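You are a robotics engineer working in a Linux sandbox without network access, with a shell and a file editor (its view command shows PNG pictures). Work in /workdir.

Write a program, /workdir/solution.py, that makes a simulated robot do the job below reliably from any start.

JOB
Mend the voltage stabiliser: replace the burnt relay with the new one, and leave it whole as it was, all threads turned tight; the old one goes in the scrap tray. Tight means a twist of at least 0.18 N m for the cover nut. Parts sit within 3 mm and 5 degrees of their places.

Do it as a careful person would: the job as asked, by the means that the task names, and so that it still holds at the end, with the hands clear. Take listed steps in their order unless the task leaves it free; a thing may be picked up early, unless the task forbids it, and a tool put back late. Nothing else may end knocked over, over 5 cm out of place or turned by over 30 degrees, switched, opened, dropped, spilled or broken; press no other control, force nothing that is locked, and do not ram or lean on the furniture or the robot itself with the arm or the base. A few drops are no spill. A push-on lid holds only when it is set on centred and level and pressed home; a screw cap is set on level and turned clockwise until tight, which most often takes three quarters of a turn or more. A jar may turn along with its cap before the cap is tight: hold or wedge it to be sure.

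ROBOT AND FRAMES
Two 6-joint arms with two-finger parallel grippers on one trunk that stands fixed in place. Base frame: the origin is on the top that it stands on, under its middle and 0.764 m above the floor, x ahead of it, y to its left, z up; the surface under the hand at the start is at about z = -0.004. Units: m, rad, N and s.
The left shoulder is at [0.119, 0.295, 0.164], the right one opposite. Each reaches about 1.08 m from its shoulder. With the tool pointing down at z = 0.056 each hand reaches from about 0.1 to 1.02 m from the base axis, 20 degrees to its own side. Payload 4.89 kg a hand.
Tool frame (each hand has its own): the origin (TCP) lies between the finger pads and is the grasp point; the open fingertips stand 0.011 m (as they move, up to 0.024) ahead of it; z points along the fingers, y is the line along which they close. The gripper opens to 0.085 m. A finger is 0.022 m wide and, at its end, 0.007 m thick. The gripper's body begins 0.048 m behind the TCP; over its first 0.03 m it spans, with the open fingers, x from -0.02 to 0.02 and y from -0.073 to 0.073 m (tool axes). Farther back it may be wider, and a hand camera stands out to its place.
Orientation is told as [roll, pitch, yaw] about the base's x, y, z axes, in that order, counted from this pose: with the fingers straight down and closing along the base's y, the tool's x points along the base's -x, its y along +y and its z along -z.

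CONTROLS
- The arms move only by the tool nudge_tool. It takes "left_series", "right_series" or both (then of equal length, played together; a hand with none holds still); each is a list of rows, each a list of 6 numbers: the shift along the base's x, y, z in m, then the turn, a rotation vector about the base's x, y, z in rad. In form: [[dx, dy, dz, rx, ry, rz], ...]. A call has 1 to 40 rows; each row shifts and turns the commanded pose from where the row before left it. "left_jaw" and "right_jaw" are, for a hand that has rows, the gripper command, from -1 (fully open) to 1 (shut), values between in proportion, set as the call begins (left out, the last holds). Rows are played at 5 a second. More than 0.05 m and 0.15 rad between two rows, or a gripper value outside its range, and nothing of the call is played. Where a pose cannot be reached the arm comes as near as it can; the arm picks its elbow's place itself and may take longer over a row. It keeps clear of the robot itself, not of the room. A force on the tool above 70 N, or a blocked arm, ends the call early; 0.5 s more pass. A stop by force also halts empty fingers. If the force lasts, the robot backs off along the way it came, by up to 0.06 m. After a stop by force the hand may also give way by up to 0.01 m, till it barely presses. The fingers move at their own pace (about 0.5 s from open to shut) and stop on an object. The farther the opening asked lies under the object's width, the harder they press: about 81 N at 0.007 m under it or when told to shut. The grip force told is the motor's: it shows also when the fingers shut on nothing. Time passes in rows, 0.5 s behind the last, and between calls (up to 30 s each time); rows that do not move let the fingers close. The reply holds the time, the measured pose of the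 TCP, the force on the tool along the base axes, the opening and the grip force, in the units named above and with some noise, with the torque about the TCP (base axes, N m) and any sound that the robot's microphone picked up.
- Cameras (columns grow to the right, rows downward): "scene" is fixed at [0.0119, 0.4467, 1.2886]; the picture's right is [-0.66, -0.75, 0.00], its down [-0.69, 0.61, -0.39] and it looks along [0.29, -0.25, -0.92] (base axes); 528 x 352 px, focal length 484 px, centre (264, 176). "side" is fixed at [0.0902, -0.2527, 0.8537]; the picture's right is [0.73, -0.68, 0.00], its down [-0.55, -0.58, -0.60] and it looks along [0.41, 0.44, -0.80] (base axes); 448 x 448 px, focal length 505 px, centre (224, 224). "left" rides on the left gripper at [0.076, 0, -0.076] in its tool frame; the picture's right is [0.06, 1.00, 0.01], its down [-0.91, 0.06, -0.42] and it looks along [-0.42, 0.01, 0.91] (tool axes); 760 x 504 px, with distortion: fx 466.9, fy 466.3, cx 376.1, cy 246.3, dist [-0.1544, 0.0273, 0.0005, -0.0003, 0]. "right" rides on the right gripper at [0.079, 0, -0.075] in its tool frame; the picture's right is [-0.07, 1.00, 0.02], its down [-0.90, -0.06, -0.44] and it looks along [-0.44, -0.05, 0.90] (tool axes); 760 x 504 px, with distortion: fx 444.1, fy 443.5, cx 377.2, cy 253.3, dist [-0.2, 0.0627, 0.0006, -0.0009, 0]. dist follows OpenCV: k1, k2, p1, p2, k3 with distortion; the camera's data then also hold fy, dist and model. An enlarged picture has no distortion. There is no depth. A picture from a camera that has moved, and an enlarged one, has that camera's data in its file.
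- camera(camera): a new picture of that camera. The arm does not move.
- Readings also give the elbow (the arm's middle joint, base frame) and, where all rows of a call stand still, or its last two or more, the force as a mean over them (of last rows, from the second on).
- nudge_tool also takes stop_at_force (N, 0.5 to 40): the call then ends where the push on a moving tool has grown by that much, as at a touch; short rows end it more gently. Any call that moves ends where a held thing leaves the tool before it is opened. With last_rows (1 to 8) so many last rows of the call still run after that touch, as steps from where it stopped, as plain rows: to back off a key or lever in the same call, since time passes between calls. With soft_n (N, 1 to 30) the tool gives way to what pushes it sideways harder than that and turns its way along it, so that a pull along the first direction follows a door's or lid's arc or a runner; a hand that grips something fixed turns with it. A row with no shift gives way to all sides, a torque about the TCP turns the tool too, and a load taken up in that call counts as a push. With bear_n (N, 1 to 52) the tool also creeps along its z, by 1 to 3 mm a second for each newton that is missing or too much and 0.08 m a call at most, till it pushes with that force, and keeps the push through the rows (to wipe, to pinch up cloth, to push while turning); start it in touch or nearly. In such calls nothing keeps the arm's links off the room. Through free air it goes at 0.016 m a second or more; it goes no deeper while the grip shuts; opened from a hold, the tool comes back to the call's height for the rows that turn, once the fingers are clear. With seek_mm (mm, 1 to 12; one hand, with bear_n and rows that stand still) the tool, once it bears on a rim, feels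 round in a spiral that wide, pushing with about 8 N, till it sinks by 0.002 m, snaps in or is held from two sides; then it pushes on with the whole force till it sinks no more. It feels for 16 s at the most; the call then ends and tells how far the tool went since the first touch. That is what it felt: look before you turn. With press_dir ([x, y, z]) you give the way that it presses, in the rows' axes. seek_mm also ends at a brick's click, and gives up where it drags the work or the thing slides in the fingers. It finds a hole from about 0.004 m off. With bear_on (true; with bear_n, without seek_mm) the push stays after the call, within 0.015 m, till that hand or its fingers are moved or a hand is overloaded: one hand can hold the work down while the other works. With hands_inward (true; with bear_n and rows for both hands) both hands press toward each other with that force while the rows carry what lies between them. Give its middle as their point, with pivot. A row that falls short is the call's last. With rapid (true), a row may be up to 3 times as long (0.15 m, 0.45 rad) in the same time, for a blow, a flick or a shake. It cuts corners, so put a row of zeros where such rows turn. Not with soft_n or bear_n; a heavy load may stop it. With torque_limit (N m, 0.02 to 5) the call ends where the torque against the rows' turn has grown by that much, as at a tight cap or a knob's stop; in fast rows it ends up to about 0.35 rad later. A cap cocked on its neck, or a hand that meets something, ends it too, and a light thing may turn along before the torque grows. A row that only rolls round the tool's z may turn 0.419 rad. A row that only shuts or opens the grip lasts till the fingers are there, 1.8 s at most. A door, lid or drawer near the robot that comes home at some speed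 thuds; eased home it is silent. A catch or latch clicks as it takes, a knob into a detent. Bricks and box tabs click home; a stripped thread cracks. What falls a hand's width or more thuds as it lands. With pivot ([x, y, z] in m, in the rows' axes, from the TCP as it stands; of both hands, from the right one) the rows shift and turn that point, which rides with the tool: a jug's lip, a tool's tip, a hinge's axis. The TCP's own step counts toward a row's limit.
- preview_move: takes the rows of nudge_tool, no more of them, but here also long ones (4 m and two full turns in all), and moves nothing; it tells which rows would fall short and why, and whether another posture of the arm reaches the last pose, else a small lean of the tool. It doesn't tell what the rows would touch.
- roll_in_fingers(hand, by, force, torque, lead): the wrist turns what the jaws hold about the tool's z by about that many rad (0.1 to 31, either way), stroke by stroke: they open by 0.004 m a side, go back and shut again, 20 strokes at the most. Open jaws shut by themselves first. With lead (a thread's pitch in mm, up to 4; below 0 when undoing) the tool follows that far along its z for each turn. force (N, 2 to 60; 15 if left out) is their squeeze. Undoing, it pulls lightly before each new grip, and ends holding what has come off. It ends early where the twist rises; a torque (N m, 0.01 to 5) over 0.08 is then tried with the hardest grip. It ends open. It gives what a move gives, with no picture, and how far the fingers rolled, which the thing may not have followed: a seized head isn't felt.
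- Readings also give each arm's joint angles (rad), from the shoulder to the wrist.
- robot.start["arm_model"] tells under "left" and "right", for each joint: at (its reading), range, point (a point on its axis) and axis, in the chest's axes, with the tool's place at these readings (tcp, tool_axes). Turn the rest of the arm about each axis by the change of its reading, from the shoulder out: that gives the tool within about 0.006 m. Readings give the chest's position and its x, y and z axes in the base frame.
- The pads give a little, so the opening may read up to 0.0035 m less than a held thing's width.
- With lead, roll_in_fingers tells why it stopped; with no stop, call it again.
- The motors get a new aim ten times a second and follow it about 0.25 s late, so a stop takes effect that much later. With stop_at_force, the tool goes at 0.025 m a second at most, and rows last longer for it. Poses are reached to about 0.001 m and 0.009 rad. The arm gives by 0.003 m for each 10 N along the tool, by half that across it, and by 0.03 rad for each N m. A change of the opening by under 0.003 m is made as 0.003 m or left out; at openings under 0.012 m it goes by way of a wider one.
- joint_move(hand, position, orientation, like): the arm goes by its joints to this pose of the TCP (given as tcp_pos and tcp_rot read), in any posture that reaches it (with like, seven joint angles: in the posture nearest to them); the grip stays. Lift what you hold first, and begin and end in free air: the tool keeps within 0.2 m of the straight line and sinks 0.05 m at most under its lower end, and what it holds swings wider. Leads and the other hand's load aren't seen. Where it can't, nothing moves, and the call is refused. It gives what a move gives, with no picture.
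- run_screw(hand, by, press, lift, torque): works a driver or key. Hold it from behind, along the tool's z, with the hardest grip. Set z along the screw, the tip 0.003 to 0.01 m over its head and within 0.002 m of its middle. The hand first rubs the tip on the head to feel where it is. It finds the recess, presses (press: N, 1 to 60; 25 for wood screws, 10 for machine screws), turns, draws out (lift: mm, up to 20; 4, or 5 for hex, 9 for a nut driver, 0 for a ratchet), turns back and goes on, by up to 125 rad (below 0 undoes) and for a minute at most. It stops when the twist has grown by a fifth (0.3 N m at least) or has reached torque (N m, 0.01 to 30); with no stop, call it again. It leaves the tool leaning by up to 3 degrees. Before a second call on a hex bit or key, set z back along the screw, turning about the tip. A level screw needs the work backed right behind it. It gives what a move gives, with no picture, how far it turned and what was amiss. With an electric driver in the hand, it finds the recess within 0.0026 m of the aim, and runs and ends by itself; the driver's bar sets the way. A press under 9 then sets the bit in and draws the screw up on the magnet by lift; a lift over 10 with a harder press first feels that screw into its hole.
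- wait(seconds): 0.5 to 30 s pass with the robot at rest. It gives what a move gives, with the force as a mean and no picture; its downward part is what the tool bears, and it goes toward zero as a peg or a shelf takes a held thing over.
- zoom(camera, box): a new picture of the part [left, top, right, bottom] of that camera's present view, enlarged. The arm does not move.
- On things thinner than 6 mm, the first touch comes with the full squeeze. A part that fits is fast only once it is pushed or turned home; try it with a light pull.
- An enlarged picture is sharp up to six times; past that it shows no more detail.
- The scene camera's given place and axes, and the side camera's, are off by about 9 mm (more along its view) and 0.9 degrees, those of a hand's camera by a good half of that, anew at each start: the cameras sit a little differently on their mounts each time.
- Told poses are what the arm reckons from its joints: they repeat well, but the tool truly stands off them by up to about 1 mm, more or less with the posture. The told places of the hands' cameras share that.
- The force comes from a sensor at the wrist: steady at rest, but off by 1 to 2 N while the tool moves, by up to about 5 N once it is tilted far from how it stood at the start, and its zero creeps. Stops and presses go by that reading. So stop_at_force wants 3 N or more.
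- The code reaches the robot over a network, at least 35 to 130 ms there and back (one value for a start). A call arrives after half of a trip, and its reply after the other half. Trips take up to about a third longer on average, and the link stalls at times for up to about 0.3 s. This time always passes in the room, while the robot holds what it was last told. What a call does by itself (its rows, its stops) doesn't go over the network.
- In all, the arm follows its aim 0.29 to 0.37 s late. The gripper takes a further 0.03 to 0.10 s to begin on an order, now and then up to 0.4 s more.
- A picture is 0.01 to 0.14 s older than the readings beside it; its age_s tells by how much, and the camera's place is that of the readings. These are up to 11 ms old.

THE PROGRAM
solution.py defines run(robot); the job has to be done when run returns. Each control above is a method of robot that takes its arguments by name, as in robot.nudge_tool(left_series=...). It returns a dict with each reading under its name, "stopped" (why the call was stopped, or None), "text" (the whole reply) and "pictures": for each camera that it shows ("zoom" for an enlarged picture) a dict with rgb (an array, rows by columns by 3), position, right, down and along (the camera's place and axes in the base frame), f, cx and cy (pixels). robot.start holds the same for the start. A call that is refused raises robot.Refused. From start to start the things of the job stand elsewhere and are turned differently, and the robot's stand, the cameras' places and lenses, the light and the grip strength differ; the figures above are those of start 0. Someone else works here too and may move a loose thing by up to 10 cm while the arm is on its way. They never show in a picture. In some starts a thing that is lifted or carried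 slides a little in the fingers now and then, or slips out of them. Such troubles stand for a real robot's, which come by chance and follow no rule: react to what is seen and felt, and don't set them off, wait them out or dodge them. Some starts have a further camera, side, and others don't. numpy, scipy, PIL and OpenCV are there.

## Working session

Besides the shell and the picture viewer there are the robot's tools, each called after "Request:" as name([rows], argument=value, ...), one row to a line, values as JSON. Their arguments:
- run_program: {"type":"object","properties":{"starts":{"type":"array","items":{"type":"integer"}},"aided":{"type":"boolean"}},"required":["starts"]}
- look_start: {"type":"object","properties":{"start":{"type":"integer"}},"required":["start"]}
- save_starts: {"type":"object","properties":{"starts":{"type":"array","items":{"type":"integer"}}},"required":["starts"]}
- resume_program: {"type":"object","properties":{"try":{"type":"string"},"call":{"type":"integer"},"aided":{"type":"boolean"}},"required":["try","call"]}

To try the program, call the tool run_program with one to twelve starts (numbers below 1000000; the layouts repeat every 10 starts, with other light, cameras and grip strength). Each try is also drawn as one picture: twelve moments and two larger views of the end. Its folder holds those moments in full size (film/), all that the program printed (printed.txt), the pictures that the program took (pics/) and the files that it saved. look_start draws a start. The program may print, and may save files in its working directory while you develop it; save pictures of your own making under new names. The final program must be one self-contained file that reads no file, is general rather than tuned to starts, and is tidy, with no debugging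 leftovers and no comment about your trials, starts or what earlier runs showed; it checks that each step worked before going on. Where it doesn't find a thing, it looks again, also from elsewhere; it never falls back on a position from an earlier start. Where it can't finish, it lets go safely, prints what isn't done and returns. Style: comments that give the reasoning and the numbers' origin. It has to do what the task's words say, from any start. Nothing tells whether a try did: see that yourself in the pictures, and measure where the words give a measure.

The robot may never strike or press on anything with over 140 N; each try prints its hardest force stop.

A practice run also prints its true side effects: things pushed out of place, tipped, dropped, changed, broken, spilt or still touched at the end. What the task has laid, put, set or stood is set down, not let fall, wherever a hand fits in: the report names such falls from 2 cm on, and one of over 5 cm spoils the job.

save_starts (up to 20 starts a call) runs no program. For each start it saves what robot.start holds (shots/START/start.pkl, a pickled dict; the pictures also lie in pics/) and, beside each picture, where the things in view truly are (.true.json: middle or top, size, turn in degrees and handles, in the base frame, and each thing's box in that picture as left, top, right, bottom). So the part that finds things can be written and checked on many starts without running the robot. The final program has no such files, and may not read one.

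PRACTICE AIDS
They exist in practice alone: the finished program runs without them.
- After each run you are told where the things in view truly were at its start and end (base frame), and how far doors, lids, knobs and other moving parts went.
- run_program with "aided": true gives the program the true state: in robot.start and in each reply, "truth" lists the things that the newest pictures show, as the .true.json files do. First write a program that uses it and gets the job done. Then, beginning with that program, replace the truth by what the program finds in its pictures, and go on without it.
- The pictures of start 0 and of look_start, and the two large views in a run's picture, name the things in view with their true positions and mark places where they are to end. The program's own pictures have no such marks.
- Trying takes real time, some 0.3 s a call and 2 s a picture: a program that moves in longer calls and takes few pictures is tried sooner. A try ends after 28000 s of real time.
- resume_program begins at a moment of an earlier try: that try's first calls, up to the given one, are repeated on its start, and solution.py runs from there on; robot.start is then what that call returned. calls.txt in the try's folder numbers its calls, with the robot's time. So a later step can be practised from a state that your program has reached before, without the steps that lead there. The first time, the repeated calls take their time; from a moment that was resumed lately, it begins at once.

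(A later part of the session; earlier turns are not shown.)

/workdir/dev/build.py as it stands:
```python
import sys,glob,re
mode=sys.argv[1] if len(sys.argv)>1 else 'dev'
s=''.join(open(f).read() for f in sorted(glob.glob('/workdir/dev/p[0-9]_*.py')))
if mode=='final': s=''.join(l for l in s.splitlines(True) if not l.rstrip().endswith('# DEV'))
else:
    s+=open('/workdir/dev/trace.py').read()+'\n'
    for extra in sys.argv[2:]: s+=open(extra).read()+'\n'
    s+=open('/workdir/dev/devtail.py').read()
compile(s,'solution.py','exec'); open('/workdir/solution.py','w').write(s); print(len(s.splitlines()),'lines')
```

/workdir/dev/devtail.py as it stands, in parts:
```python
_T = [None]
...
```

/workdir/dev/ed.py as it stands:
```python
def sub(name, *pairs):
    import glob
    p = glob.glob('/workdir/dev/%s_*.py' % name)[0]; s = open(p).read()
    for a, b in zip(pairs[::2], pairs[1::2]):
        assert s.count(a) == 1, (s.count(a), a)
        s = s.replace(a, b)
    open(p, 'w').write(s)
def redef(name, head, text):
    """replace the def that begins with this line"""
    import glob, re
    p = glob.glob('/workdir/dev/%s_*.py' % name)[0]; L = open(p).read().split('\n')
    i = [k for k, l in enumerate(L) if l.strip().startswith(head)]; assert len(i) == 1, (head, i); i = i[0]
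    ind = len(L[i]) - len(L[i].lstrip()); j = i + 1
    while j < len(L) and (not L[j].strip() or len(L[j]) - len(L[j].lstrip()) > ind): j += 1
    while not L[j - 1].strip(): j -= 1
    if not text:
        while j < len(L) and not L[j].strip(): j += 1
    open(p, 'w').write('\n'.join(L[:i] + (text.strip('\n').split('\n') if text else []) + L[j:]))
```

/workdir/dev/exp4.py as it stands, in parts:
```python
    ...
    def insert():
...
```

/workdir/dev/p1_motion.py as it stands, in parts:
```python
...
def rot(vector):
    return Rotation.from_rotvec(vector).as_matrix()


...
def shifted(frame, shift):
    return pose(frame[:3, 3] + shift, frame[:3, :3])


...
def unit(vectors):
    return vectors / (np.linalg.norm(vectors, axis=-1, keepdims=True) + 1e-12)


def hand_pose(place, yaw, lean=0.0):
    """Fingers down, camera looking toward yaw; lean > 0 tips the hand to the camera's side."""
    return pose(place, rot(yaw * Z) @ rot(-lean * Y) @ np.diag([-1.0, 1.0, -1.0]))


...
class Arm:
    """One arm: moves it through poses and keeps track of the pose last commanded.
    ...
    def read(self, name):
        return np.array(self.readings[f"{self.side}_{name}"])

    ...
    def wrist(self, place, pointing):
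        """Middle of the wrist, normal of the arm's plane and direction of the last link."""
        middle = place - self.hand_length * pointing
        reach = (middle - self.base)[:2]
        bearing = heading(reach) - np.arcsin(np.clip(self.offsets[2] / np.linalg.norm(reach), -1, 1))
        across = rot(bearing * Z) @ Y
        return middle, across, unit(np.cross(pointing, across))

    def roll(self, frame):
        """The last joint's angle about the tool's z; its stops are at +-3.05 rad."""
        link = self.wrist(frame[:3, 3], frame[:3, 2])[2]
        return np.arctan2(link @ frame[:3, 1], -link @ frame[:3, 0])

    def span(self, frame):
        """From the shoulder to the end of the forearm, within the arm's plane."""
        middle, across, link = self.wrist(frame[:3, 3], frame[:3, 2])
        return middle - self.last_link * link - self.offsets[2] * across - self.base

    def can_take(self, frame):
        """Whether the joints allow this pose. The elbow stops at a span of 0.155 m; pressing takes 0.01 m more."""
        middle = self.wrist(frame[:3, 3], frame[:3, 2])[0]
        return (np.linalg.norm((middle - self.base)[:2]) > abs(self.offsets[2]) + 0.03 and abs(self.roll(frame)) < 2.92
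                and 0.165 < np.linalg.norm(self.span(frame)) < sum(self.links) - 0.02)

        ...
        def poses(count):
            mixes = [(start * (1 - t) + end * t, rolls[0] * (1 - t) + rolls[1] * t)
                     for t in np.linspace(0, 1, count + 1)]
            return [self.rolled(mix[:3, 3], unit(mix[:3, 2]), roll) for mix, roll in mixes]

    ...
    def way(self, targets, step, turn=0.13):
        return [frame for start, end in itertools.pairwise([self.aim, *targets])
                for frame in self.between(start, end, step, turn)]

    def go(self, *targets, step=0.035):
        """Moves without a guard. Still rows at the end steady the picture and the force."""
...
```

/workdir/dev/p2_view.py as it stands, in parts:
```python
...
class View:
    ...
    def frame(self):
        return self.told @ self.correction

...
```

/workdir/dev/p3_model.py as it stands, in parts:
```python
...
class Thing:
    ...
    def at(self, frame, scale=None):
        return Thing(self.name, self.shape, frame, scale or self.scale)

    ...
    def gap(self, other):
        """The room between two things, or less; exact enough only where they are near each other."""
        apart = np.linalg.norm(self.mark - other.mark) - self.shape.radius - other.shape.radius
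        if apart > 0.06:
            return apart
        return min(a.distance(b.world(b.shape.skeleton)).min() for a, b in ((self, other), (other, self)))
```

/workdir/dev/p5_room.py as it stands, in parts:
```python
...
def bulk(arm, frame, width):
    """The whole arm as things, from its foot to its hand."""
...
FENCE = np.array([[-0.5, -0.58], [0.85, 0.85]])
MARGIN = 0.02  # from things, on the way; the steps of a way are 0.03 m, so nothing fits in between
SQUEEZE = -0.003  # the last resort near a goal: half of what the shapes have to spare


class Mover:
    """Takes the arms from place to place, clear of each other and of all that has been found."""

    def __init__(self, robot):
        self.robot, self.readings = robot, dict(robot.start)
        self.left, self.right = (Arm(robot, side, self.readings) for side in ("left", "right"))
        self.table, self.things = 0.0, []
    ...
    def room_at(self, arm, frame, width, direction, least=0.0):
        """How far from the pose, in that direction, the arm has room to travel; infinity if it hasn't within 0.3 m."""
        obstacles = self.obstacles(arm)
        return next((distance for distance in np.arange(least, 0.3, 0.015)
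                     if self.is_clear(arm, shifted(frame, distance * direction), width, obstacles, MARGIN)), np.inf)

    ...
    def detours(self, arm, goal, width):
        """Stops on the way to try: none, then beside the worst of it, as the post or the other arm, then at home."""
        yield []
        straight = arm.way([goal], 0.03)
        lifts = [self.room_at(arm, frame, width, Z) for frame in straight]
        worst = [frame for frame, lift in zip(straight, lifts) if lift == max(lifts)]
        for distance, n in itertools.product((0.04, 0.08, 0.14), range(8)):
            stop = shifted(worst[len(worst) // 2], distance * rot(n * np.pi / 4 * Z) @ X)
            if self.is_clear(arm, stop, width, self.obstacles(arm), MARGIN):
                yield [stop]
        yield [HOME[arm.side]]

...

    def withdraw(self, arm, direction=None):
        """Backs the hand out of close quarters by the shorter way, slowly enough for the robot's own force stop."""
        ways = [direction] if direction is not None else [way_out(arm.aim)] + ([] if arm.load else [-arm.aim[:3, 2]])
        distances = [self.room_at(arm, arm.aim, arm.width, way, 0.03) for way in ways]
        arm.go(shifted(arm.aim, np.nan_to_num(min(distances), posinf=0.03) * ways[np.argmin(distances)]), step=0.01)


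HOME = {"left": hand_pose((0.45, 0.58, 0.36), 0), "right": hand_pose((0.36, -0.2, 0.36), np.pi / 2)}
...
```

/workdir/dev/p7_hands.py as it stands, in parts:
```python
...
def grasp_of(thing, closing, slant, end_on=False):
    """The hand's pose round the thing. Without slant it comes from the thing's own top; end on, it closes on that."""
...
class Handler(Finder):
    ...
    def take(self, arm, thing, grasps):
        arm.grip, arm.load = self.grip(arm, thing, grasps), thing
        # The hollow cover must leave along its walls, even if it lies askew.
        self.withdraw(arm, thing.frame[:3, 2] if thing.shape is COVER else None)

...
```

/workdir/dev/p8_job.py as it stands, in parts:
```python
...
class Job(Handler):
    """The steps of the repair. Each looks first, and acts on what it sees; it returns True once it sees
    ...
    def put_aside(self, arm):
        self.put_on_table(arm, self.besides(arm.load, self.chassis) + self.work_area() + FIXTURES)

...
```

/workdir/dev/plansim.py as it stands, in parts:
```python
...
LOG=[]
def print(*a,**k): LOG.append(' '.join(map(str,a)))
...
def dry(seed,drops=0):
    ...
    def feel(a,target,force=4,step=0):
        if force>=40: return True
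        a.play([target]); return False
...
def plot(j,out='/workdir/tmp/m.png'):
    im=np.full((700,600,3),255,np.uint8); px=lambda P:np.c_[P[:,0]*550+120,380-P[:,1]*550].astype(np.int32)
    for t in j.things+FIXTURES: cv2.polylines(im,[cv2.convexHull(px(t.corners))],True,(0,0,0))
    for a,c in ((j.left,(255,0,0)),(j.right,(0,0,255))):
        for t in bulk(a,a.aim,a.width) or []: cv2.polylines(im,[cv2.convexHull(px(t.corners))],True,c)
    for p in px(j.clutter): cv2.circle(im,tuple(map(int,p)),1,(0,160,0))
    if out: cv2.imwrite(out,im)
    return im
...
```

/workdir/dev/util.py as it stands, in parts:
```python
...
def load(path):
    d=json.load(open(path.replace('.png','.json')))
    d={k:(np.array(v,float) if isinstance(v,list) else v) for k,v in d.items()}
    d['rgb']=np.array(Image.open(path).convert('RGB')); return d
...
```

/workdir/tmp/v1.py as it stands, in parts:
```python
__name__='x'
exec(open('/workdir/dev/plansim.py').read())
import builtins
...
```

```bash
cd /workdir && cat dev/p3_model.py dev/p4_fit.py
```

```text
# ------------------------------------------------------------------ shapes

# How a part stands out from what lies round it: weights for the relative steps in red, green, blue.
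DARK, WARM, BRASS, PLAIN = (-0.8, -0.8, -0.8), (2.0, 0.0, -2.0), (1.2, 0.6, 0.0), (0.0, 0.0, 0.0)


def box(xs, ys, zs, radius=0.0):
    """The corners of a box; rounded edges become chamfers that touch the rounding."""
    corners = np.array(list(itertools.product(xs, ys, zs)), float)
    inward = 0.586 * radius * np.sign(corners.mean(axis=0) - corners)
    return np.concatenate([corners + inward * (1 - axis) for axis in np.eye(3)])


def disc(x, y, radius, zs, sides=12):
    angles = np.linspace(0, 2 * np.pi, sides, endpoint=False)
    reach = radius / np.cos(np.pi / sides)
    return np.array([(x + reach * np.cos(a), y + reach * np.sin(a), z) for a in angles for z in zs])


class Shape:
    """Convex parts, given as (corners in mm, colour). The first part catches the eye, and is gripped."""

    def __init__(self, spacing, *parts, rests=((0, 0, 0),), lookalikes=(), closings=(), depth=0.0):
        faces, edges = [], []
        for corners, colour in parts:
            hull = ConvexHull(corners / 1000)
            faces.append(np.unique(hull.equations.round(7), axis=0))
            normals = hull.equations[:, :3]
            size = np.ptp(corners, axis=0).max()
            edges += [(size, *hull.points[np.delete(hull.simplices[i], k)], normals[i], normals[j], colour)
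                      for (i, k), j in np.ndenumerate(hull.neighbors) if i < j and normals[i] @ normals[j] < 0.999]

        def along_edges(millimetres):
            """Rows of place, the two faces' normals and colour. Finer parts are left out."""
            return np.array([(a + (b - a) * (n + 0.5) / count, *rest) for size, a, b, *rest in edges if size > millimetres
                             for count in [int(np.linalg.norm(b - a) * 1000 / millimetres + 0.7)] for n in range(count)])

        self.samples, self.few_samples = along_edges(spacing), along_edges(4 * spacing)
        self.faces = np.concatenate(faces)
        self.first_faces = np.cumsum([0] + [len(part) for part in faces[:-1]])
        self.corners = np.unique(np.concatenate([corners for corners, _ in parts]), axis=0) / 1000
        self.skeleton = np.concatenate([self.corners, self.few_samples[:, 0]])
        self.first_part, self.colour = parts[0][0] / 1000, parts[0][1]
        self.mark, sizes = self.first_part.mean(axis=0), np.ptp(self.first_part, axis=0)
        self.mark_length, self.mark_width = sizes[0], np.median(sizes)
        self.radius = np.linalg.norm(self.corners - self.mark, axis=1).max()
        self.rests = rot(np.array(rests) * np.pi / 2)  # the faces that it can lie on, as quarter turns
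        self.lookalikes = lookalikes  # turns about the first part that change its outline but little
        self.closings = np.radians(closings)  # lines along which the fingers may close, as turns of y about z
        self.depth = depth / 1000  # how far the fingertips reach past the first part's middle

    def heights(self, points):
        return points @ self.faces[:, :3].T + self.faces[:, 3]

    def distance(self, points):
        """Never more than the true distance to the nearest part; negative inside."""
        return np.maximum.reduceat(self.heights(points), self.first_faces, axis=1).min(axis=1)

    def hides(self, points, eye):
        """Clips each line of sight against each part, shrunk a little so that it spares its own edges."""
        start, end = self.heights(points) + 0.0002, self.heights(eye) + 0.0002
        crossing = start / (start - end + 1e-12)
        enter = np.where(start > 0, np.where(start > end, crossing, 2), 0)
        leave = np.where((start <= 0) & (end > 0), crossing, 1)
        return (np.maximum.reduceat(enter, self.first_faces, axis=1)
                < np.minimum.reduceat(leave, self.first_faces, axis=1)).any(axis=1)


# The parts, in mm, as triangulated from enlarged pictures; all of them scale with the box.
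# Box axes: x toward the relay, y toward the stud, z up from the table (the cover's: from its rim).
SEAT, STUD_TIP, COVER_SEAT = np.array([[43.5, -14.5, 21.7], [0, 40.3, 91.5], [0, 0, 6.4]]) / 1000  # on the chassis
NUT_SEAT = np.array([0, 40.3, 73.7]) / 1000  # on the cover
CHASSIS = Shape(
    4,
    (box((-57.9, -26.9), (-32.2, 20.2), (29.3, 56.5), 5), WARM),  # coil
    (box((-69.1, -15.7), (-17.2, 5.2), (19.6, 65.6)), PLAIN),  # core
    (box((-88.7, 88.7), (-66.7, 66.7), (5.4, 5.9)), PLAIN),  # rim
    (box((-82.1, 82.1), (-59.9, 59.9), (6.4, 17.6)), PLAIN),  # step that the cover fits round
    (box((-80.6, 80.6), (-58.4, 58.4), (19.5, 19.6)), PLAIN),  # plate
    (box((11.5, 75.4), (-48.5, 50.2), (19.6, 20.5)), PLAIN),  # circuit board
    (box((27, 60), (-33.8, 4.8), (20.7, 32.7)), PLAIN),  # socket
    (box((32.5, 54.5), (-28.4, -0.6), (32.7, 32.75)), PLAIN),  # its mouth
    (disc(0, 40.3, 2.8, (19.6, 91.2)), PLAIN),  # stud
    (disc(60.5, 37.3, 6.4, (20.7, 37.5)), PLAIN),  # capacitors
    (disc(38.4, 38.5, 4.4, (20.7, 32)), PLAIN),
    lookalikes=[rot(np.pi * Z)])
COVER_PARTS = (
    (box((-38.1, 38.1), (-12.4, 0.5), (86, 98.1), 2), DARK),  # handle, and its two posts
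    (box((-38.1, -27.6), (-12.4, 0.4), (73.7, 86)), DARK),
    (box((27.6, 38.1), (-12.4, 0.4), (73.7, 86)), DARK),
    (box((-85.5, 85.5), (-63.5, 63.5), (0, 73.7)), PLAIN))
COVER = Shape(4, *COVER_PARTS, (disc(0, 40.3, 4.2, (73.7, 73.75)), DARK),
              lookalikes=[rot(np.pi * Z)], closings=(0, 180), depth=13)
COVER_WITH_NUT = Shape(4, (disc(0, 40.3, 12.5, (73.7, 90.3), 16), DARK), *COVER_PARTS)
NUT = Shape(2.5, (disc(0, 0, 12.5, (0, 16.4), 24), DARK), (disc(0, 0, 3.1, (16.4, 16.45)), PLAIN),
            (disc(0, 0, 3.1, (-0.05, 0)), PLAIN), rests=[(0, 0, 0), (0, 1, 0)], closings=range(0, 360, 30), depth=5.2)
NEW_RELAY, OLD_RELAY = (
    Shape(2.5, (box((-13.3, 13.3), (-16.3, 16.3), (11.5, 43.4), 1.5), colour),
          (box((-10.2, 10.2), (-13.2, 13.2), (0, 11.5)), DARK),  # plug, and its contacts
          *[(box(xs, (y - 2.05, y + 2.05), (2.6, 9.8)), BRASS) for xs in ((-10.8, -10.7), (10.7, 10.8)) for y in (-7.7, 0, 7.7)],
          rests=[(0, 0, 0), (0, 1, 0), (1, 0, 0), (2, 0, 0)], lookalikes=Rotation.create_group("O").as_matrix(),
          closings=(0, 90, 180, 270), depth=9.5)
    for colour in (WARM, DARK))
TRAY_OUTLINE = Shape(4, (box((-65, 65), (-55, 55), (0, 30), 3), WARM))


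def solid(spacing, *parts):
    """A shape that is only kept clear of."""
    return Shape(spacing, *[(part, PLAIN) for part in parts])


# Trays differ by 10 mm either way and are nearly square, so the walls are drawn square and thick.
# The floor is drawn below the table, so that it is no obstacle to what is set on it.
TRAY_FLOOR = 0.004
TRAY = solid(4, box((-46, 46), (-46, 46), (-11, -10)),
             *[box((46, 72), (-72, 72), (0, 33)) @ rot(n * np.pi / 2 * Z) for n in range(4)])


class Thing:
    """A shape somewhere in the room."""

    def __init__(self, name, shape, frame=None, scale=1.0):
        self.name, self.shape, self.frame, self.scale = name, shape, frame, scale
        self.share = self.evidence = 0.0  # how well pictures bear this pose out; see fit

    def at(self, frame, scale=None):
        return Thing(self.name, self.shape, frame, scale or self.scale)

    def world(self, points):
        return apply(self.frame, np.asarray(points) * self.scale)

    def local(self, points):
        return apply(inv(self.frame), points) / self.scale

    @property
    def mark(self):
        return self.world(self.shape.mark)

    @property
    def corners(self):
        return self.world(self.shape.corners)

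    def distance(self, points):
        return self.shape.distance(self.local(points)) * self.scale

    def gap(self, other):
        """The room between two things, or less; exact enough only where they are near each other."""
        apart = np.linalg.norm(self.mark - other.mark) - self.shape.radius - other.shape.radius
        if apart > 0.06:
            return apart
        return min(a.distance(b.world(b.shape.skeleton)).min() for a, b in ((self, other), (other, self)))


# ----------------------------------------------- fitting shapes to pictures

RANDOM = np.random.default_rng(0)


def lookup(image, pixels):
    pixels = pixels.astype(np.float32)
    return cv2.remap(image, pixels[..., 0], pixels[..., 1], cv2.INTER_LINEAR, borderMode=cv2.BORDER_REPLICATE)


def drawn_edges(view, samples, frames, scale):
    """For each of many poses: the samples' pixels, outward directions, colours, and which of them show."""
    seen_from = (inv(view.frame) @ frames).astype(np.float32)
    axes, origins = seen_from[:, :3, :3].transpose(0, 2, 1), seen_from[:, None, :3, 3]
    places, first, second, colours = samples.astype(np.float32).transpose(1, 0, 2)
    points = places * np.float32(scale) @ axes + origins
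    eyes = -(origins @ seen_from[:, :3, :3])[:, 0] / np.float32(scale)
    first_faces, second_faces = [eyes @ normal.T > np.sum(normal * places, axis=1) for normal in (first, second)]
    outline = first_faces != second_faces
    crease = first_faces & second_faces & (np.sum(first * second, axis=1) < 0.5)
    outward = unit(np.cross(points, np.cross(first, second) @ axes)[..., :2])
    pixels = view.centre + view.f * points[..., :2] / np.maximum(points[..., 2:], 0.01)
    shows = (outline | crease) & (lookup(view.valid, pixels) > 0)
    return pixels, np.where(first_faces[..., None], outward, -outward), colours * outline[..., None], shows


def edge_strength(steps, colours):
    """Near 1 for a clear edge. Where the part's colour is known the step must go the right way."""
    return np.where(colours.any(axis=-1), np.sum(steps * colours, axis=-1), 2.5 * np.linalg.norm(steps, axis=-1))


def edges_found(view, thing, others, reach):
    """Looks across each visible edge, by reach metres both ways, for where it lies in the picture."""
    pixels, outward, colours, shows = (a[0] for a in drawn_edges(view, thing.shape.samples, thing.frame[None], thing.scale))
    points = thing.world(thing.shape.samples[:, 0])
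    for other in [thing, *others]:
        shows[shows] = ~other.shape.hides(other.local(points[shows]), other.local(view.place))
    points, pixels, outward, colours = points[shows], pixels[shows], outward[shows], colours[shows]
    if len(points) < 4:
        return None
    pixel_size = np.linalg.norm(points - view.place, axis=1).mean() / view.f
    span = max(reach / pixel_size, 2.0)
    stride = max(0.5, span / 12)
    across = np.arange(-span - 2 * stride, span + 2.01 * stride, stride)
    lines = pixels[:, None] + across[:, None] * outward[:, None]
    along = outward[:, None, ::-1] * (1, -1)
    image = view.blurred(0)
    profiles = sum(lookup(image, lines + shift * along) for shift in (-2, 0, 2)) / 3  # evens out the grain
    steps = (profiles[:, :-4] - profiles[:, 4:]) / profiles.mean(axis=1, keepdims=True)
    strength, across = edge_strength(steps, colours[:, None]), across[3:-3]
    before, middle, after = strength[:, :-2], strength[:, 1:-1], strength[:, 2:]
    merit = np.tanh(np.maximum(2 * middle, 0)) * (middle >= np.maximum(before, after))
    best = np.arange(len(points)), np.argmax(merit * (1 - 0.6 * (across / span) ** 2), axis=1)
    bend = np.minimum(before[best] - 2 * middle[best] + after[best], -1e-6)
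    offsets = across[best[1]] + stride * np.clip((before[best] - after[best]) / (2 * bend), -0.5, 0.5)
    # The edge must lie in the plane through the camera and the line that was found.
    found = pixels + offsets[:, None] * outward
    normals = unit(np.cross(view.rays(found), view.rays(found + along[:, 0])))
    misses = np.sum((points - view.place) * normals, axis=1)
    return points, normals, misses, merit[best], np.full(len(points), pixel_size), np.where(colours.any(axis=1), 1, 0.4)


# The ways in which a fit may move a thing: rows of shift, turn (base axes) and growth.
FREE, LEVEL, SLIDING, GROWING = (np.eye(7)[rows] for rows in ([0, 1, 2, 3, 4, 5], [0, 1, 2, 5], [0, 1, 5], [0, 1, 5, 6]))


def fit(thing, views, freedom, others=(), reaches=(0.004, 0.003, 0.002, 0.001, 0.001)):
    """Pulls the shape onto the pictures' edges, and notes what share of its edges is really there."""
    for reach in reaches:
        found = [edges for view in views if (edges := edges_found(view, thing, others, reach))]
        if not found:
            return thing.at(thing.frame)
        points, normals, misses, merit, pixel_size, telling = (np.concatenate(column) for column in zip(*found))
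        levers = points - thing.frame[:3, 3]
        effect = np.column_stack([normals, np.cross(levers, normals), np.sum(levers * normals, axis=1)]) @ freedom.T
        size = np.linalg.norm(levers, axis=1).mean()
        damping = np.diag(0.05 * freedom ** 2 @ np.r_[np.ones(3), np.full(4, size ** 2)])
        change = np.zeros(len(freedom))
        for width in np.linspace(0.6, 0.2, 5) * reach:
            weights = merit ** 2 / (1 + ((misses + effect @ change) / np.maximum(width, pixel_size / 2)) ** 2)
            change = -np.linalg.solve((effect.T * weights) @ effect + damping, (effect.T * weights) @ misses)
        change = change @ freedom
        thing = thing.at(pose(thing.frame[:3, 3] + change[:3], rot(change[3:6]) @ thing.frame[:3, :3]),
                         thing.scale * np.exp(np.clip(change[6], -0.05, 0.05)))
    hits = merit ** 2 * (np.abs(misses) < np.maximum(1.5 * pixel_size, 0.0007))
    thing.share, thing.evidence = np.average(hits, weights=telling), telling @ (hits - 0.3)
    return thing


def in_sight(view, points, others):
    seen = lookup(view.valid, view.project(points)) > 0
    for other in others:
        flat = other.local(points.reshape(-1, 3))
        eye = other.local(view.place)
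        passing = np.linalg.norm(np.cross(unit(flat - eye), other.shape.mark - eye), axis=1) < other.shape.radius
        seen.ravel()[passing] &= ~other.shape.hides(flat[passing], eye)
    return seen


def spots(thing, views, area, heights, others):
    """Places where all views show a blob of the colour and size of the thing's first part."""
    step = thing.shape.mark_width / 3
    xs, ys = (np.arange(low, high + step, step) for low, high in zip(*area))
    places = np.stack(np.meshgrid(xs, ys, heights, indexing="ij"), axis=-1).reshape(len(xs), -1, 3)
    total, count = 0.0, 0.7
    for view in views:
        width = thing.shape.mark_width * view.f * 0.85 / (view.place[2] - np.mean(heights)) / 2
        inner, outer = (cv2.GaussianBlur(view.blurred(1), (0, 0), share * width) for share in (0.25, 0.9))
        blobs = np.tanh(np.log(inner / outer) @ np.float32(thing.shape.colour))
        seen = in_sight(view, places, others)
        total, count = total + seen * lookup(blobs, view.project(places) / 2), count + seen
    merit = (total / count).reshape(len(xs), len(ys), -1)
    peaks = (merit * (merit == ndimage.maximum_filter(merit, 5))).ravel()
    best = np.argsort(-peaks)[:8]
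    return places.reshape(-1, 3)[best[peaks[best] >= 0.4 * peaks.max()]]


def likeness(thing, frames, views, grain, others):
    """How well each of many poses agrees with the pictures, blurred to the given grain in metres."""
    total, count = 0.0, 0.1 * len(thing.shape.few_samples)
    marks = frames[:, :3, :3] @ thing.shape.mark + frames[:, :3, 3]
    for view in views:
        seen = in_sight(view, marks[None], others)[0]
        if seen.any():
            step = max(1.0, grain * view.f / np.median(np.linalg.norm(marks[seen] - view.place, axis=1)))
            halvings = min(int(np.log2(step) + 0.3), 4)
            pixels, outward, colours, shows = drawn_edges(view, thing.shape.few_samples, frames, thing.scale)
            inner, outer = (lookup(view.blurred(halvings), (pixels + way * outward) / 2 ** halvings)
                            for way in (-step, step))
            strength = np.tanh(edge_strength(2 * (inner - outer) / (inner + outer), colours))
            weights = shows * seen[:, None] * np.where((colours == np.float32(thing.shape.colour)).all(axis=-1), 1, 0.4)
            total, count = total + np.sum(weights * strength, axis=1), count + weights.sum(axis=1)
    return np.zeros(len(frames)) + total / count


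def set_on(thing, axes, z):
    """The height of the thing's origin when, turned like this, it rests on the level z."""
    return z - thing.scale * (axes[..., 2, :] @ thing.shape.corners.T).min(axis=-1)


def shaken(frames, shape, amount, freedom):
    """Poses of the shape's first part, each moved at random by up to about that many metres."""
    moves = RANDOM.normal(0, amount, (len(frames), len(freedom))) @ freedom * RANDOM.uniform(0.1, 1.2, (len(frames), 1))
    frames = frames.copy()
    frames[:, :3, 3] += moves[:, :3]
    frames[:, :3, :3] = rot(1.5 * moves[:, 3:6] / shape.radius) @ frames[:, :3, :3]
    return frames


def rough_search(thing, views, area, table, freedom, others):
    """The likeliest poses within the area, best first, and their likeness: many tries, bettered step by step."""
    shape, resting = thing.shape, freedom is not FREE
    turns = rot(np.outer(np.linspace(0, 2 * np.pi, 24, endpoint=False), Z))
    axes = (turns[:, None] @ shape.rests).reshape(-1, 3, 3)
    heights = np.unique((set_on(thing, axes, table) + axes[:, 2] @ shape.mark * thing.scale).round(3))
    if not resting:
        axes = np.concatenate([axes, rot(RANDOM.normal(0, 0.3, (288, 3))) @ np.resize(axes, (288, 3, 3))])
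        heights = np.arange(heights[0], heights[-1] + 0.085, 0.006)  # at most, it lies on the cover or the stud
    slack = int(shape.mark_length / shape.mark_width / 2)  # a blob may lie anywhere along a long part
    frames = np.array([pose(mark + turned[:, 0] * n * shape.mark_width, turned)
                       for mark in spots(thing, views, area, heights, others)
                       for turned in axes for n in range(-slack, slack + 1)])
    to_origin = pose(-shape.mark * thing.scale)
    if resting:
        frames[:, 2, 3] = set_on(thing, frames[:, :3, :3], table) + frames[:, 2, :3] @ shape.mark * thing.scale
    coarsest = max(0.004, shape.mark_width / 8)
    merit = np.concatenate([likeness(thing, batch @ to_origin, views, coarsest, others)
                            for batch in np.array_split(frames, 1 + len(frames) // 1000)])
    for keep, fineness in ((64, 1), (48, 1), (32, 1), (24, 0.7), (16, 0.7), (12, 0.5), (12, 0.5)):
        kept = frames[np.argsort(-merit)[:keep]]
        frames = shaken(np.repeat(kept, 20, axis=0), shape, coarsest * fineness, freedom)
        frames[::20] = kept
        merit = likeness(thing, frames @ to_origin, views, coarsest * fineness, others).reshape(-1, 20)
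        frames, merit = frames[merit.argmax(axis=1) + 20 * np.arange(len(merit))], merit.max(axis=1)
    return [(thing.at(frames[i] @ to_origin), merit[i]) for i in np.argsort(-merit)]


def best_fit(guesses, views, freedom, others):
    """Fits can catch on wrong edges, so the best one is shaken and turned over until that gains nothing."""
    best = None
    for _ in range(6):
        found = max((fit(guess, views, freedom, others) for guess in guesses), key=lambda thing: thing.evidence)
        if best and found.evidence < best.evidence + 3:
            break
        best, to_mark = found, pose(found.shape.mark * found.scale)
        frames = list(shaken(np.array([best.frame @ to_mark] * 10), best.shape, 0.004, freedom) @ inv(to_mark))
        for turn in best.shape.lookalikes:
            frame = best.frame @ to_mark @ pose(axes=turn) @ inv(to_mark)
            frames.append(at_height(frame, set_on(best, frame[:3, :3], best.corners[:, 2].min())))
        guesses = [best.at(frame) for frame in frames]
    return best


def search(thing, views, area, table, freedom, others=()):
    """The pose within the area that the pictures bear out best."""
    return best_fit([guess for guess, _ in rough_search(thing, views, area, table, freedom, others)], views, freedom, others)


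def righted(thing, up):
    """The thing's pose after the least turn about its first part that makes the direction up point upward."""
    turn = Rotation.align_vectors([Z], [up])[0].as_matrix()
    return pose(thing.mark, turn) @ pose(-thing.mark) @ thing.frame


def settled(thing, views, table, others):
    """A fit that takes the thing to rest on the table, or else to be level, if the pictures agree as well."""
    free = fit(thing, views, FREE, others)
    frame = righted(free, max([*free.frame[:3, :3].T, *-free.frame[:3, :3].T], key=lambda axis: axis[2]))
    on_table = at_height(frame, set_on(thing, frame[:3, :3], table))
    for guess, freedom in ((on_table, SLIDING), (frame, LEVEL)):
        if abs(guess[2, 3] - frame[2, 3]) < 0.003:
            found = fit(thing.at(guess), views, freedom, others)
            if found.share > 0.9 * free.share:
                return found
    return free


def find_leaflet(views, table):
    """The leaflet is a large printed sheet that leans back: the slanting plane with the most features on it."""
    points = []
    for first, second in itertools.pairwise(views):
        a, b = matches(first, second)
        places, misses = triangulate(first, a, second, b)
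        points.append(places[(misses < 0.002) & (places[:, 2] > table + 0.02) & (places[:, 2] < table + 0.3)])
    points = np.concatenate(points)
    trios = points[RANDOM.integers(len(points), size=(500, 3))]
    normals = unit(np.cross(trios[:, 1] - trios[:, 0], trios[:, 2] - trios[:, 0]))
    on_plane = np.abs(points @ normals.T - np.sum(trios[:, 0] * normals, axis=1)) < 0.003
    points = points[on_plane[:, np.argmax(on_plane.sum(axis=0) * (np.abs(np.abs(normals[:, 2]) - 0.5) < 0.35))]]
    if len(points) < 60:
        raise Trouble("the leaflet wasn't found")
    middle = np.median(points, axis=0)
    normal = np.linalg.svd(points - points.mean(axis=0), full_matrices=False)[2][2]
    frame = level(*middle[:2], table, heading(-normal * normal[2]))  # x points to its back
    x, y, z = 1000 * apply(inv(frame), points).T
    foot, top = np.polyval(np.polyfit(z, x, 1), (0, 275)) - 5
    # It is 420 mm wide and 265 mm high; its blank margins may lie on either side of the print.
    low, high = np.percentile(y, (2, 98))
    ends = min(low - 20, high - 410), max(high + 20, low + 410)
    corners = [(depth, end, height) for end in ends for depth, height in ((foot, 0), (top, 275), (top + 30, 275), (top + 30, 0))]
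    return Thing("leaflet", solid(4, np.array(corners)), frame)


def find_clutter(views, area, table, known):
    """Spots of the table with something small and dark on them, such as a lead."""
    xs, ys = (np.arange(low, high, 0.004) for low, high in zip(*area))
    places = np.stack(np.meshgrid(xs, ys, [table], indexing="ij"), axis=-1)[:, :, 0]
    shade = np.max([in_sight(view, places, ()) * lookup(view.blurred(1), view.project(places) / 2).mean(axis=-1)
                    for view in views], axis=0)  # the brightest view drops the arm's moving shadow
    dark = places[shade < 0.6 * ndimage.grey_closing(shade, 7)]
    return dark[np.min([thing.distance(dark) for thing in known], axis=0) > 0.03]
```

```bash
cd /workdir && cat > tmp/v2.py <<'E'
__name__='x'
exec(open('/workdir/dev/plansim.py').read())
import builtins
P=builtins.print
np.set_printoptions(suppress=True,precision=3,linewidth=200)
class Stop(Exception): pass
def why(j,arm,frame,width,obstacles=None,margin=MARGIN,floor=0.012,from_itself=0.005):
    obstacles=j.obstacles(arm) if obstacles is None else obstacles
    out=[]
    if not arm.can_take(frame):
        m=arm.wrist(frame[:3,3],frame[:3,2])[0]
        return ['cant r%.3f roll%.2f span%.3f'%(np.linalg.norm((m-arm.base)[:2]),arm.roll(frame),np.linalg.norm(arm.span(frame)))]
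    parts=bulk(arm,frame,width); hand=parts[-1:]+([arm.load.at(frame@arm.grip)] if arm.load else []); moving=hand+parts[2:-1]
    c=np.concatenate([p.corners for p in moving])
    if c[:,2].min()<=j.table+floor: out.append('floor %.3f'%(c[:,2].min()-j.table))
    if not ((FENCE[0]<c[:,:2])&(c[:,:2]<FENCE[1])).all(): out.append('fence')
    for i,p in enumerate(moving):
        for o in obstacles:
            if p.gap(o)<=margin: out.append('%s%d-%s %.3f'%(p.name,i,o.name,p.gap(o)))
    for p in hand:
        for i,l in enumerate(parts[:5]):
            if p.gap(l)<=from_itself: out.append('self%d %.3f'%(i,p.gap(l)))
    return out
def until(seed,drops,text,n=1):
    global dump
    d0=dump; J=[]
    def dump(j):
        d0(j)
        if text in LOG[-2]:
            J.append(j)
            if len(J)>=n: raise Stop
    try: dry(seed,drops)
    except Stop: pass
    finally: dump=d0
    P('\n'.join(LOG[-8:])); return J[-1]
E
cat > tmp/v3.py <<'E'
exec(open('/workdir/tmp/v2.py').read())
j=until(306,2,'Beg',3); a=j.right
P(a.aim,a.roll(a.aim),a.load,why(j,a,a.aim,a.width))
for f in a.way([HOME['right']],0.03): P(f[:3,3],j.room_at(a,f,a.width,Z),why(j,a,f,a.width))
plot(j)
E
time OMP_NUM_THREADS=1 timeout 400 python tmp/v3.py; cat tmp/ps_2.txt
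```

```text
DROP new relay [ 0.228 -0.135 -0.006] [0. 0. 1.] gap 0.027
Beginning afresh: slipped.
   at stand_new_relay_up > stand_aside > take > withdraw > go > play
Beginning afresh: the right arm has no way out.
   at park
Beginning afresh: the right arm has no way out.
   at park
[[-0.148 -0.989  0.     0.178]
 [-0.989  0.148  0.    -0.101]
 [ 0.     0.    -1.     0.246]
 [ 0.     0.     0.     1.   ]] -0.6108577282422212 None ['fence']
[ 0.201 -0.113  0.26 ] inf ['fence']
[ 0.224 -0.126  0.275] 0.285 ['fence']
[ 0.246 -0.138  0.289] 0.22499999999999998 ['fence']
[ 0.269 -0.151  0.303] 0.15 ['fence']
[ 0.292 -0.163  0.317] 0.0 []
[ 0.315 -0.175  0.332] 0.0 []
[ 0.337 -0.188  0.346] 0.0 []
[ 0.36 -0.2   0.36] 0.0 []
304 take_cover_off cpu 14 rows 1776 DROP cover [ 0.09  0.18 -0.  ] [0. 0. 1.] gap 0.028 the right hand has no room to get there.    at take_cover_off > stand_aside > take > grip > grip > approach
306 stand_new_relay_up cpu 983 rows 2241 DROP new relay [ 0.23 -0.13 -0.01] [0. 0. 1.] gap 0.027 the right arm has no way out.    at park DROP new relay [ 0.15 -0.16  0.04] [ 0.  0. -1.] gap 0.083
real	0m3.506s
user	0m3.377s
sys	0m0.064s
```

View /workdir/tmp/m.png

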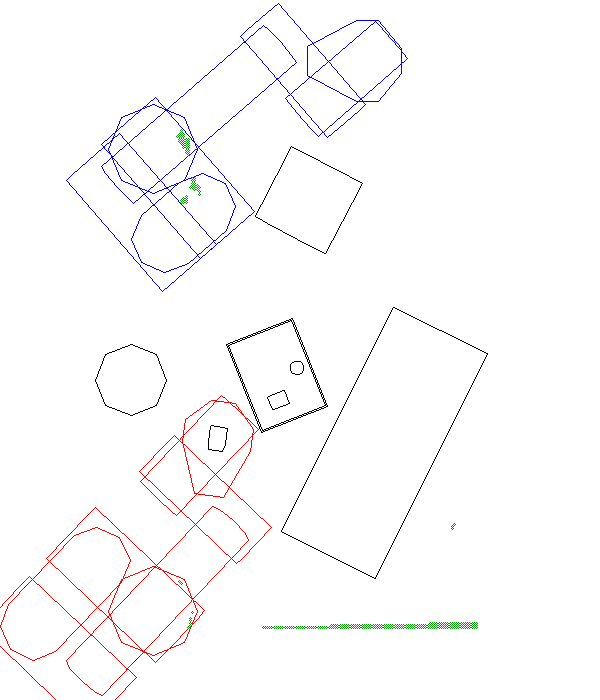

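```bash
cd /workdir && pkill -f plansim; cat > tmp/e1.py <<'E'
import sys; sys.path.insert(0,'dev')
from ed import *
redef('p5','def withdraw','''
    def nearest_room(self, arm, directions, least):
        """The nearest pose in these directions from which the arm may travel on, or None."""
        distances = [self.room_at(arm, arm.aim, arm.width, direction, least) for direction in directions]
        return shifted(arm.aim, min(distances) * directions[np.argmin(distances)]) if min(distances) < np.inf else None

    def withdraw(self, arm, direction=None):
        """Backs the hand out of close quarters by the shorter way, slowly enough for the robot's own force stop."""
        ways = [direction] if direction is not None else [way_out(arm.aim)] + ([] if arm.load else [-arm.aim[:3, 2]])
        goal = self.nearest_room(arm, ways, 0.03)
        arm.go(shifted(arm.aim, 0.03 * ways[0]) if goal is None else goal, step=0.01)  # no grip is deeper than 0.03 m
        if goal is None and (goal := self.nearest_room(arm, unit(COMPASS + Z / 2), 0)) is not None:
            arm.feel(goal, force=6, step=0.005)
''')
sub('p5','''        for distance, n in itertools.product((0.04, 0.08, 0.14), range(8)):
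            stop = shifted(worst[len(worst) // 2], distance * rot(n * np.pi / 4 * Z) @ X)
''','''        for distance, direction in itertools.product((0.04, 0.08, 0.14), COMPASS):
            stop = shifted(worst[len(worst) // 2], distance * direction)
''','''SQUEEZE = -0.003  # the last resort near a goal: half of what the shapes have to spare
''','''SQUEEZE = -0.003  # the last resort near a goal: half of what the shapes have to spare
COMPASS = rot(np.outer(np.arange(8) * np.pi / 4, Z)) @ X
HOME = {"left": hand_pose((0.45, 0.58, 0.36), 0), "right": hand_pose((0.36, -0.2, 0.36), np.pi / 2)}


def way_out(frame):
    """As straight up as the fingers can go while something lies between them."""
    return unit(Z - frame[2, 1] * frame[:3, 1])
''')
p='/workdir/dev/p5_room.py'; s=open(p).read(); i=s.rindex('\n\n\nHOME = '); open(p,'w').write(s[:i]+'\n')
E
python tmp/e1.py && tail -22 dev/p5_room.py && (OMP_NUM_THREADS=1 nohup python dev/plansim.py "range(300,400)" 2 > tmp/ps_2.txt 2>&1 &) ; sleep 560; cat tmp/ps_2.txt
```

```text
    def gets_home(self, arm):
        self.get_clear(arm)
        return np.linalg.norm(arm.aim - HOME[arm.side]) < 0.05 or self.travel(arm, HOME[arm.side])

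    def park(self, arm):
        """Takes the arm out of the way. Where the other arm bars its way, that one goes first."""
        if not (self.gets_home(arm) or self.gets_home(self.other_than(arm)) and self.gets_home(arm)):
            raise Trouble(f"the {arm.side} arm has no way out")

    def nearest_room(self, arm, directions, least):
        """The nearest pose in these directions from which the arm may travel on, or None."""
        distances = [self.room_at(arm, arm.aim, arm.width, direction, least) for direction in directions]
        return shifted(arm.aim, min(distances) * directions[np.argmin(distances)]) if min(distances) < np.inf else None

    def withdraw(self, arm, direction=None):
        """Backs the hand out of close quarters by the shorter way, slowly enough for the robot's own force stop."""
        ways = [direction] if direction is not None else [way_out(arm.aim)] + ([] if arm.load else [-arm.aim[:3, 2]])
        goal = self.nearest_room(arm, ways, 0.03)
        arm.go(shifted(arm.aim, 0.03 * ways[0]) if goal is None else goal, step=0.01)  # no grip is deeper than 0.03 m
        if goal is None and (goal := self.nearest_room(arm, unit(COMPASS + Z / 2), 0)) is not None:
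            arm.feel(goal, force=6, step=0.005)
304 take_cover_off cpu 13 rows 1776 DROP cover [ 0.09  0.18 -0.  ] [0. 0. 1.] gap 0.028 the right hand has no room to get there.    at take_cover_off > stand_aside > take > grip > grip > approach
```

```bash
cd /workdir; cat tmp/ps_2.txt; ps aux | grep plansim | head -3; grep -n "nearest_room" dev/p5_room.py
```

```text
304 take_cover_off cpu 13 rows 1776 DROP cover [ 0.09  0.18 -0.  ] [0. 0. 1.] gap 0.028 the right hand has no room to get there.    at take_cover_off > stand_aside > take > grip > grip > approach
173:    def nearest_room(self, arm, directions, least):
181:        goal = self.nearest_room(arm, ways, 0.03)
183:        if goal is None and (goal := self.nearest_room(arm, unit(COMPASS + Z / 2), 0)) is not None:
```

```bash
cd /workdir && for r in runs/0[12][0-9]_start*; do [ -f $r/trace.txt ] && grep -H "Beginning afresh" $r/trace.txt | sed 's/runs\///; s/\/trace.txt:Beginning afresh//' ; done | grep -E "slipped|slid|no longer" | sed 's/.*: //' | sort | uniq -c; grep -h "refit nut" runs/0[12]*/trace.txt | sed 's/.*truetilt//' | sort | uniq -c | sort -rn | head; for r in runs/0[12][0-9]_start*; do [ -f $r/trace.txt ] && grep -v '^#' $r/trace.txt | grep -A4 -E "(nut|burnt relay) slipped" | grep -v '  at ' | sed "s|^|${r#runs/} |" | cut -c1-140; done
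```

```text
      8 it slipped out of the fingers.
      7 the cover slipped out of the fingers.
      4 the new relay is no longer where it was.
     11 the new relay slipped out of the fingers.
      4 the nut slid in the fingers.
      1 the nut slipped out of the fingers.
    193  0
023_start25 Beginning afresh: the nut slipped out of the fingers.
023_start25    refit nut 0.02 -66 @[200  60  28] tilt 11 ERR [53.5 42.2 28.6] yaw 31.8 truetilt 0
023_start25    searched nut 0.67 87 @[146  18  -1] tilt 3 ERR [-0.4 -0.3  0.1] yaw 41.9 truetilt 0
023_start25    refit nut 0.72 89 @[145  18  -1] tilt 0 ERR [-0.8 -0.2 -0.3] yaw 37.6 truetilt 0
```

```bash
cd /workdir && cat dev/exp8.py dev/exp7.py; head -5 runs/025_start35/calls.txt | cut -c1-200; grep "== done" runs/025_start35/trace.txt; cat tmp/ps_2.txt
```

```text
def run(robot):
    j = Job(robot); L, R = j.left, j.right
    say = lambda t: _b.print(t, 'L', L.read('force'), L.read('tcp_pos'), 'R', R.read('force'), R.read('wrist_torque')[2], (j.readings.get('stopped') or '')[:30])
    say('start')
    L.go(shifted(L.pose, 0.02*Z), step=0.005); say('up')
    L.press(shifted(L.pose, -0.02*Z), 20); say('pressed')
    for k in range(3):
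        j.readings.update(robot.wait(seconds=15)); say('wait')
    R.set_width(0); say('shut')
    R.feel(shifted(R.aim, 0.01*Z)); say('touch')
    R.set_width(0.038); R.go(shifted(R.aim, 0.05*Z)); say('moved')
    R.set_width(0.0); R.feel(shifted(R.aim, -0.05*Z), step=0.005); say('touch')
    R.play([R.aim] * 3, bear_n=8, seek_mm=1); say('seek')
    pic=cam(); mount=inv(A.pose)@pose(pic['position'],np.column_stack([pic['right'],pic['down'],pic['along']]))
    def looking(P,yaw,d,lean=0):
        g=hand_pose((0,0,0),yaw,lean); c=g@mount
        return shifted(g,P-c[:3,3]-d*(c[:3,2]-0.12*c[:3,1]))
    A.go(at_height(A.aim,0.2))
    P=V(0.36,-0.08,zt)
    for yaw,d,lean in ((np.pi/2,0.28,-0.3),(3.0,0.24,0.1),(1.9,0.26,0.15),(0.4,0.22,-0.35),(-0.5,0.26,0.1),(-1.5,0.22,-0.1)):
        A.go(looking(P,yaw,d,lean)); cam()
    c=V(*T['stabiliser cover']['centre'])+0.03*Z
    for yaw,lean in ((-1.2,0.2),(0.5,0.1),(2.2,0.0),(3.0,0.25)):
        A.go(looking(c,yaw,0.22,lean)); zoom(c,150)
    for n,d,hf in (('new relay',0.2,70),('cover nut',0.2,50)):
      c=V(*T[n]['centre'])
      for yaw,lean in ((3.0,0.3),(1.6,0.2),(-1.2,0.0)):
        A.go(looking(c,yaw,d,lean)); zoom(c,hf)
    A.go(at_height(A.aim,0.2)); c=at(0,0,0.04)
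    for yaw,lean in ((-1.2,0.1),(0.5,0.1),(1.8,0.2),(2.8,0.2)):
        A.go(looking(c,yaw,0.24,lean)); zoom(c,150)
1 1.5 s nudge_tool
2 3.2 s nudge_tool
3 3.3 s preview_move
4 5.8 s nudge_tool
5 5.9 s preview_move
== done: find the things 51.9
== done: stand the new relay up 120.2
== done: take the nut off 272.9
== done: take the cover off 327.6
== done: put the burnt relay in the scrap tray 434.9
== done: plug the new relay in 519.7
== done: put the cover on 596.7
== done: screw the nut tight 784.0
304 take_cover_off cpu 13 rows 1776 DROP cover [ 0.09  0.18 -0.  ] [0. 0. 1.] gap 0.028 the right hand has no room to get there.    at take_cover_off > stand_aside > take > grip > grip > approach
```

```bash
cd /workdir && cat > dev/exp9.py <<'E'
# practice hook: lay the nut on its side until it ends upside down; weak first push; drop the old relay once
_S = {'flips': 0, 'old': 1}
_tno = Job.take_nut_off
def _take_nut_off(self):
    global ups
    done = _tno(self)
    if done and _S['flips'] < 3 and abs(_T[0].truth['cover nut']['tilt']) < 150:
        _S['flips'] += 1; u0 = ups; print('FORCED nut on its side')
        ups = lambda thing, hand: [u for u in u0(thing, hand) if abs(u @ thing.frame[:3, 2]) < 0.5] or u0(thing, hand)
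        try:
            self.take(self.right, self.nut, [grasp_of(self.nut, c, s) for s in np.radians([45, 35, -35]) for c in np.random.permutation(4) * np.pi / 2])
            self.put_aside(self.right)
        finally: ups = u0
        return False
    return done
Job.take_nut_off = _take_nut_off
_feel = Arm.feel
def _weak(self, target, force=4, step=0.002):
    r = _feel(self, target, 7 if force == 40 else force, step)
    if force == 40: self.readings['text'] = ''
    return r
Arm.feel = _weak
_play = Arm.play
def _dropping(self, poses, width=None, **o):
    if self.load and self.load.name == 'burnt relay' and _S['old'] and np.linalg.norm((poses[-1] - self.aim)[:2, 3]) > 0.05:
        _S['old'] -= 1; k = np.random.randint(1, len(poses)); print('FORCED drop of the old relay at row', k, 'of', len(poses))
        _play(self, poses[:k]); load, self.load = self.load, None
        _play(self, [self.aim] * 3, self.width + 0.006); self.load = load
        return _play(self, [self.aim] * 3, 0)
    return _play(self, poses, width, **o)
Arm.play = _dropping
E
python dev/build.py dev dev/exp9.py; cat tmp/ps_2.txt
```

```text
1724 lines
304 take_cover_off cpu 13 rows 1776 DROP cover [ 0.09  0.18 -0.  ] [0. 0. 1.] gap 0.028 the right hand has no room to get there.    at take_cover_off > stand_aside > take > grip > grip > approach
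```

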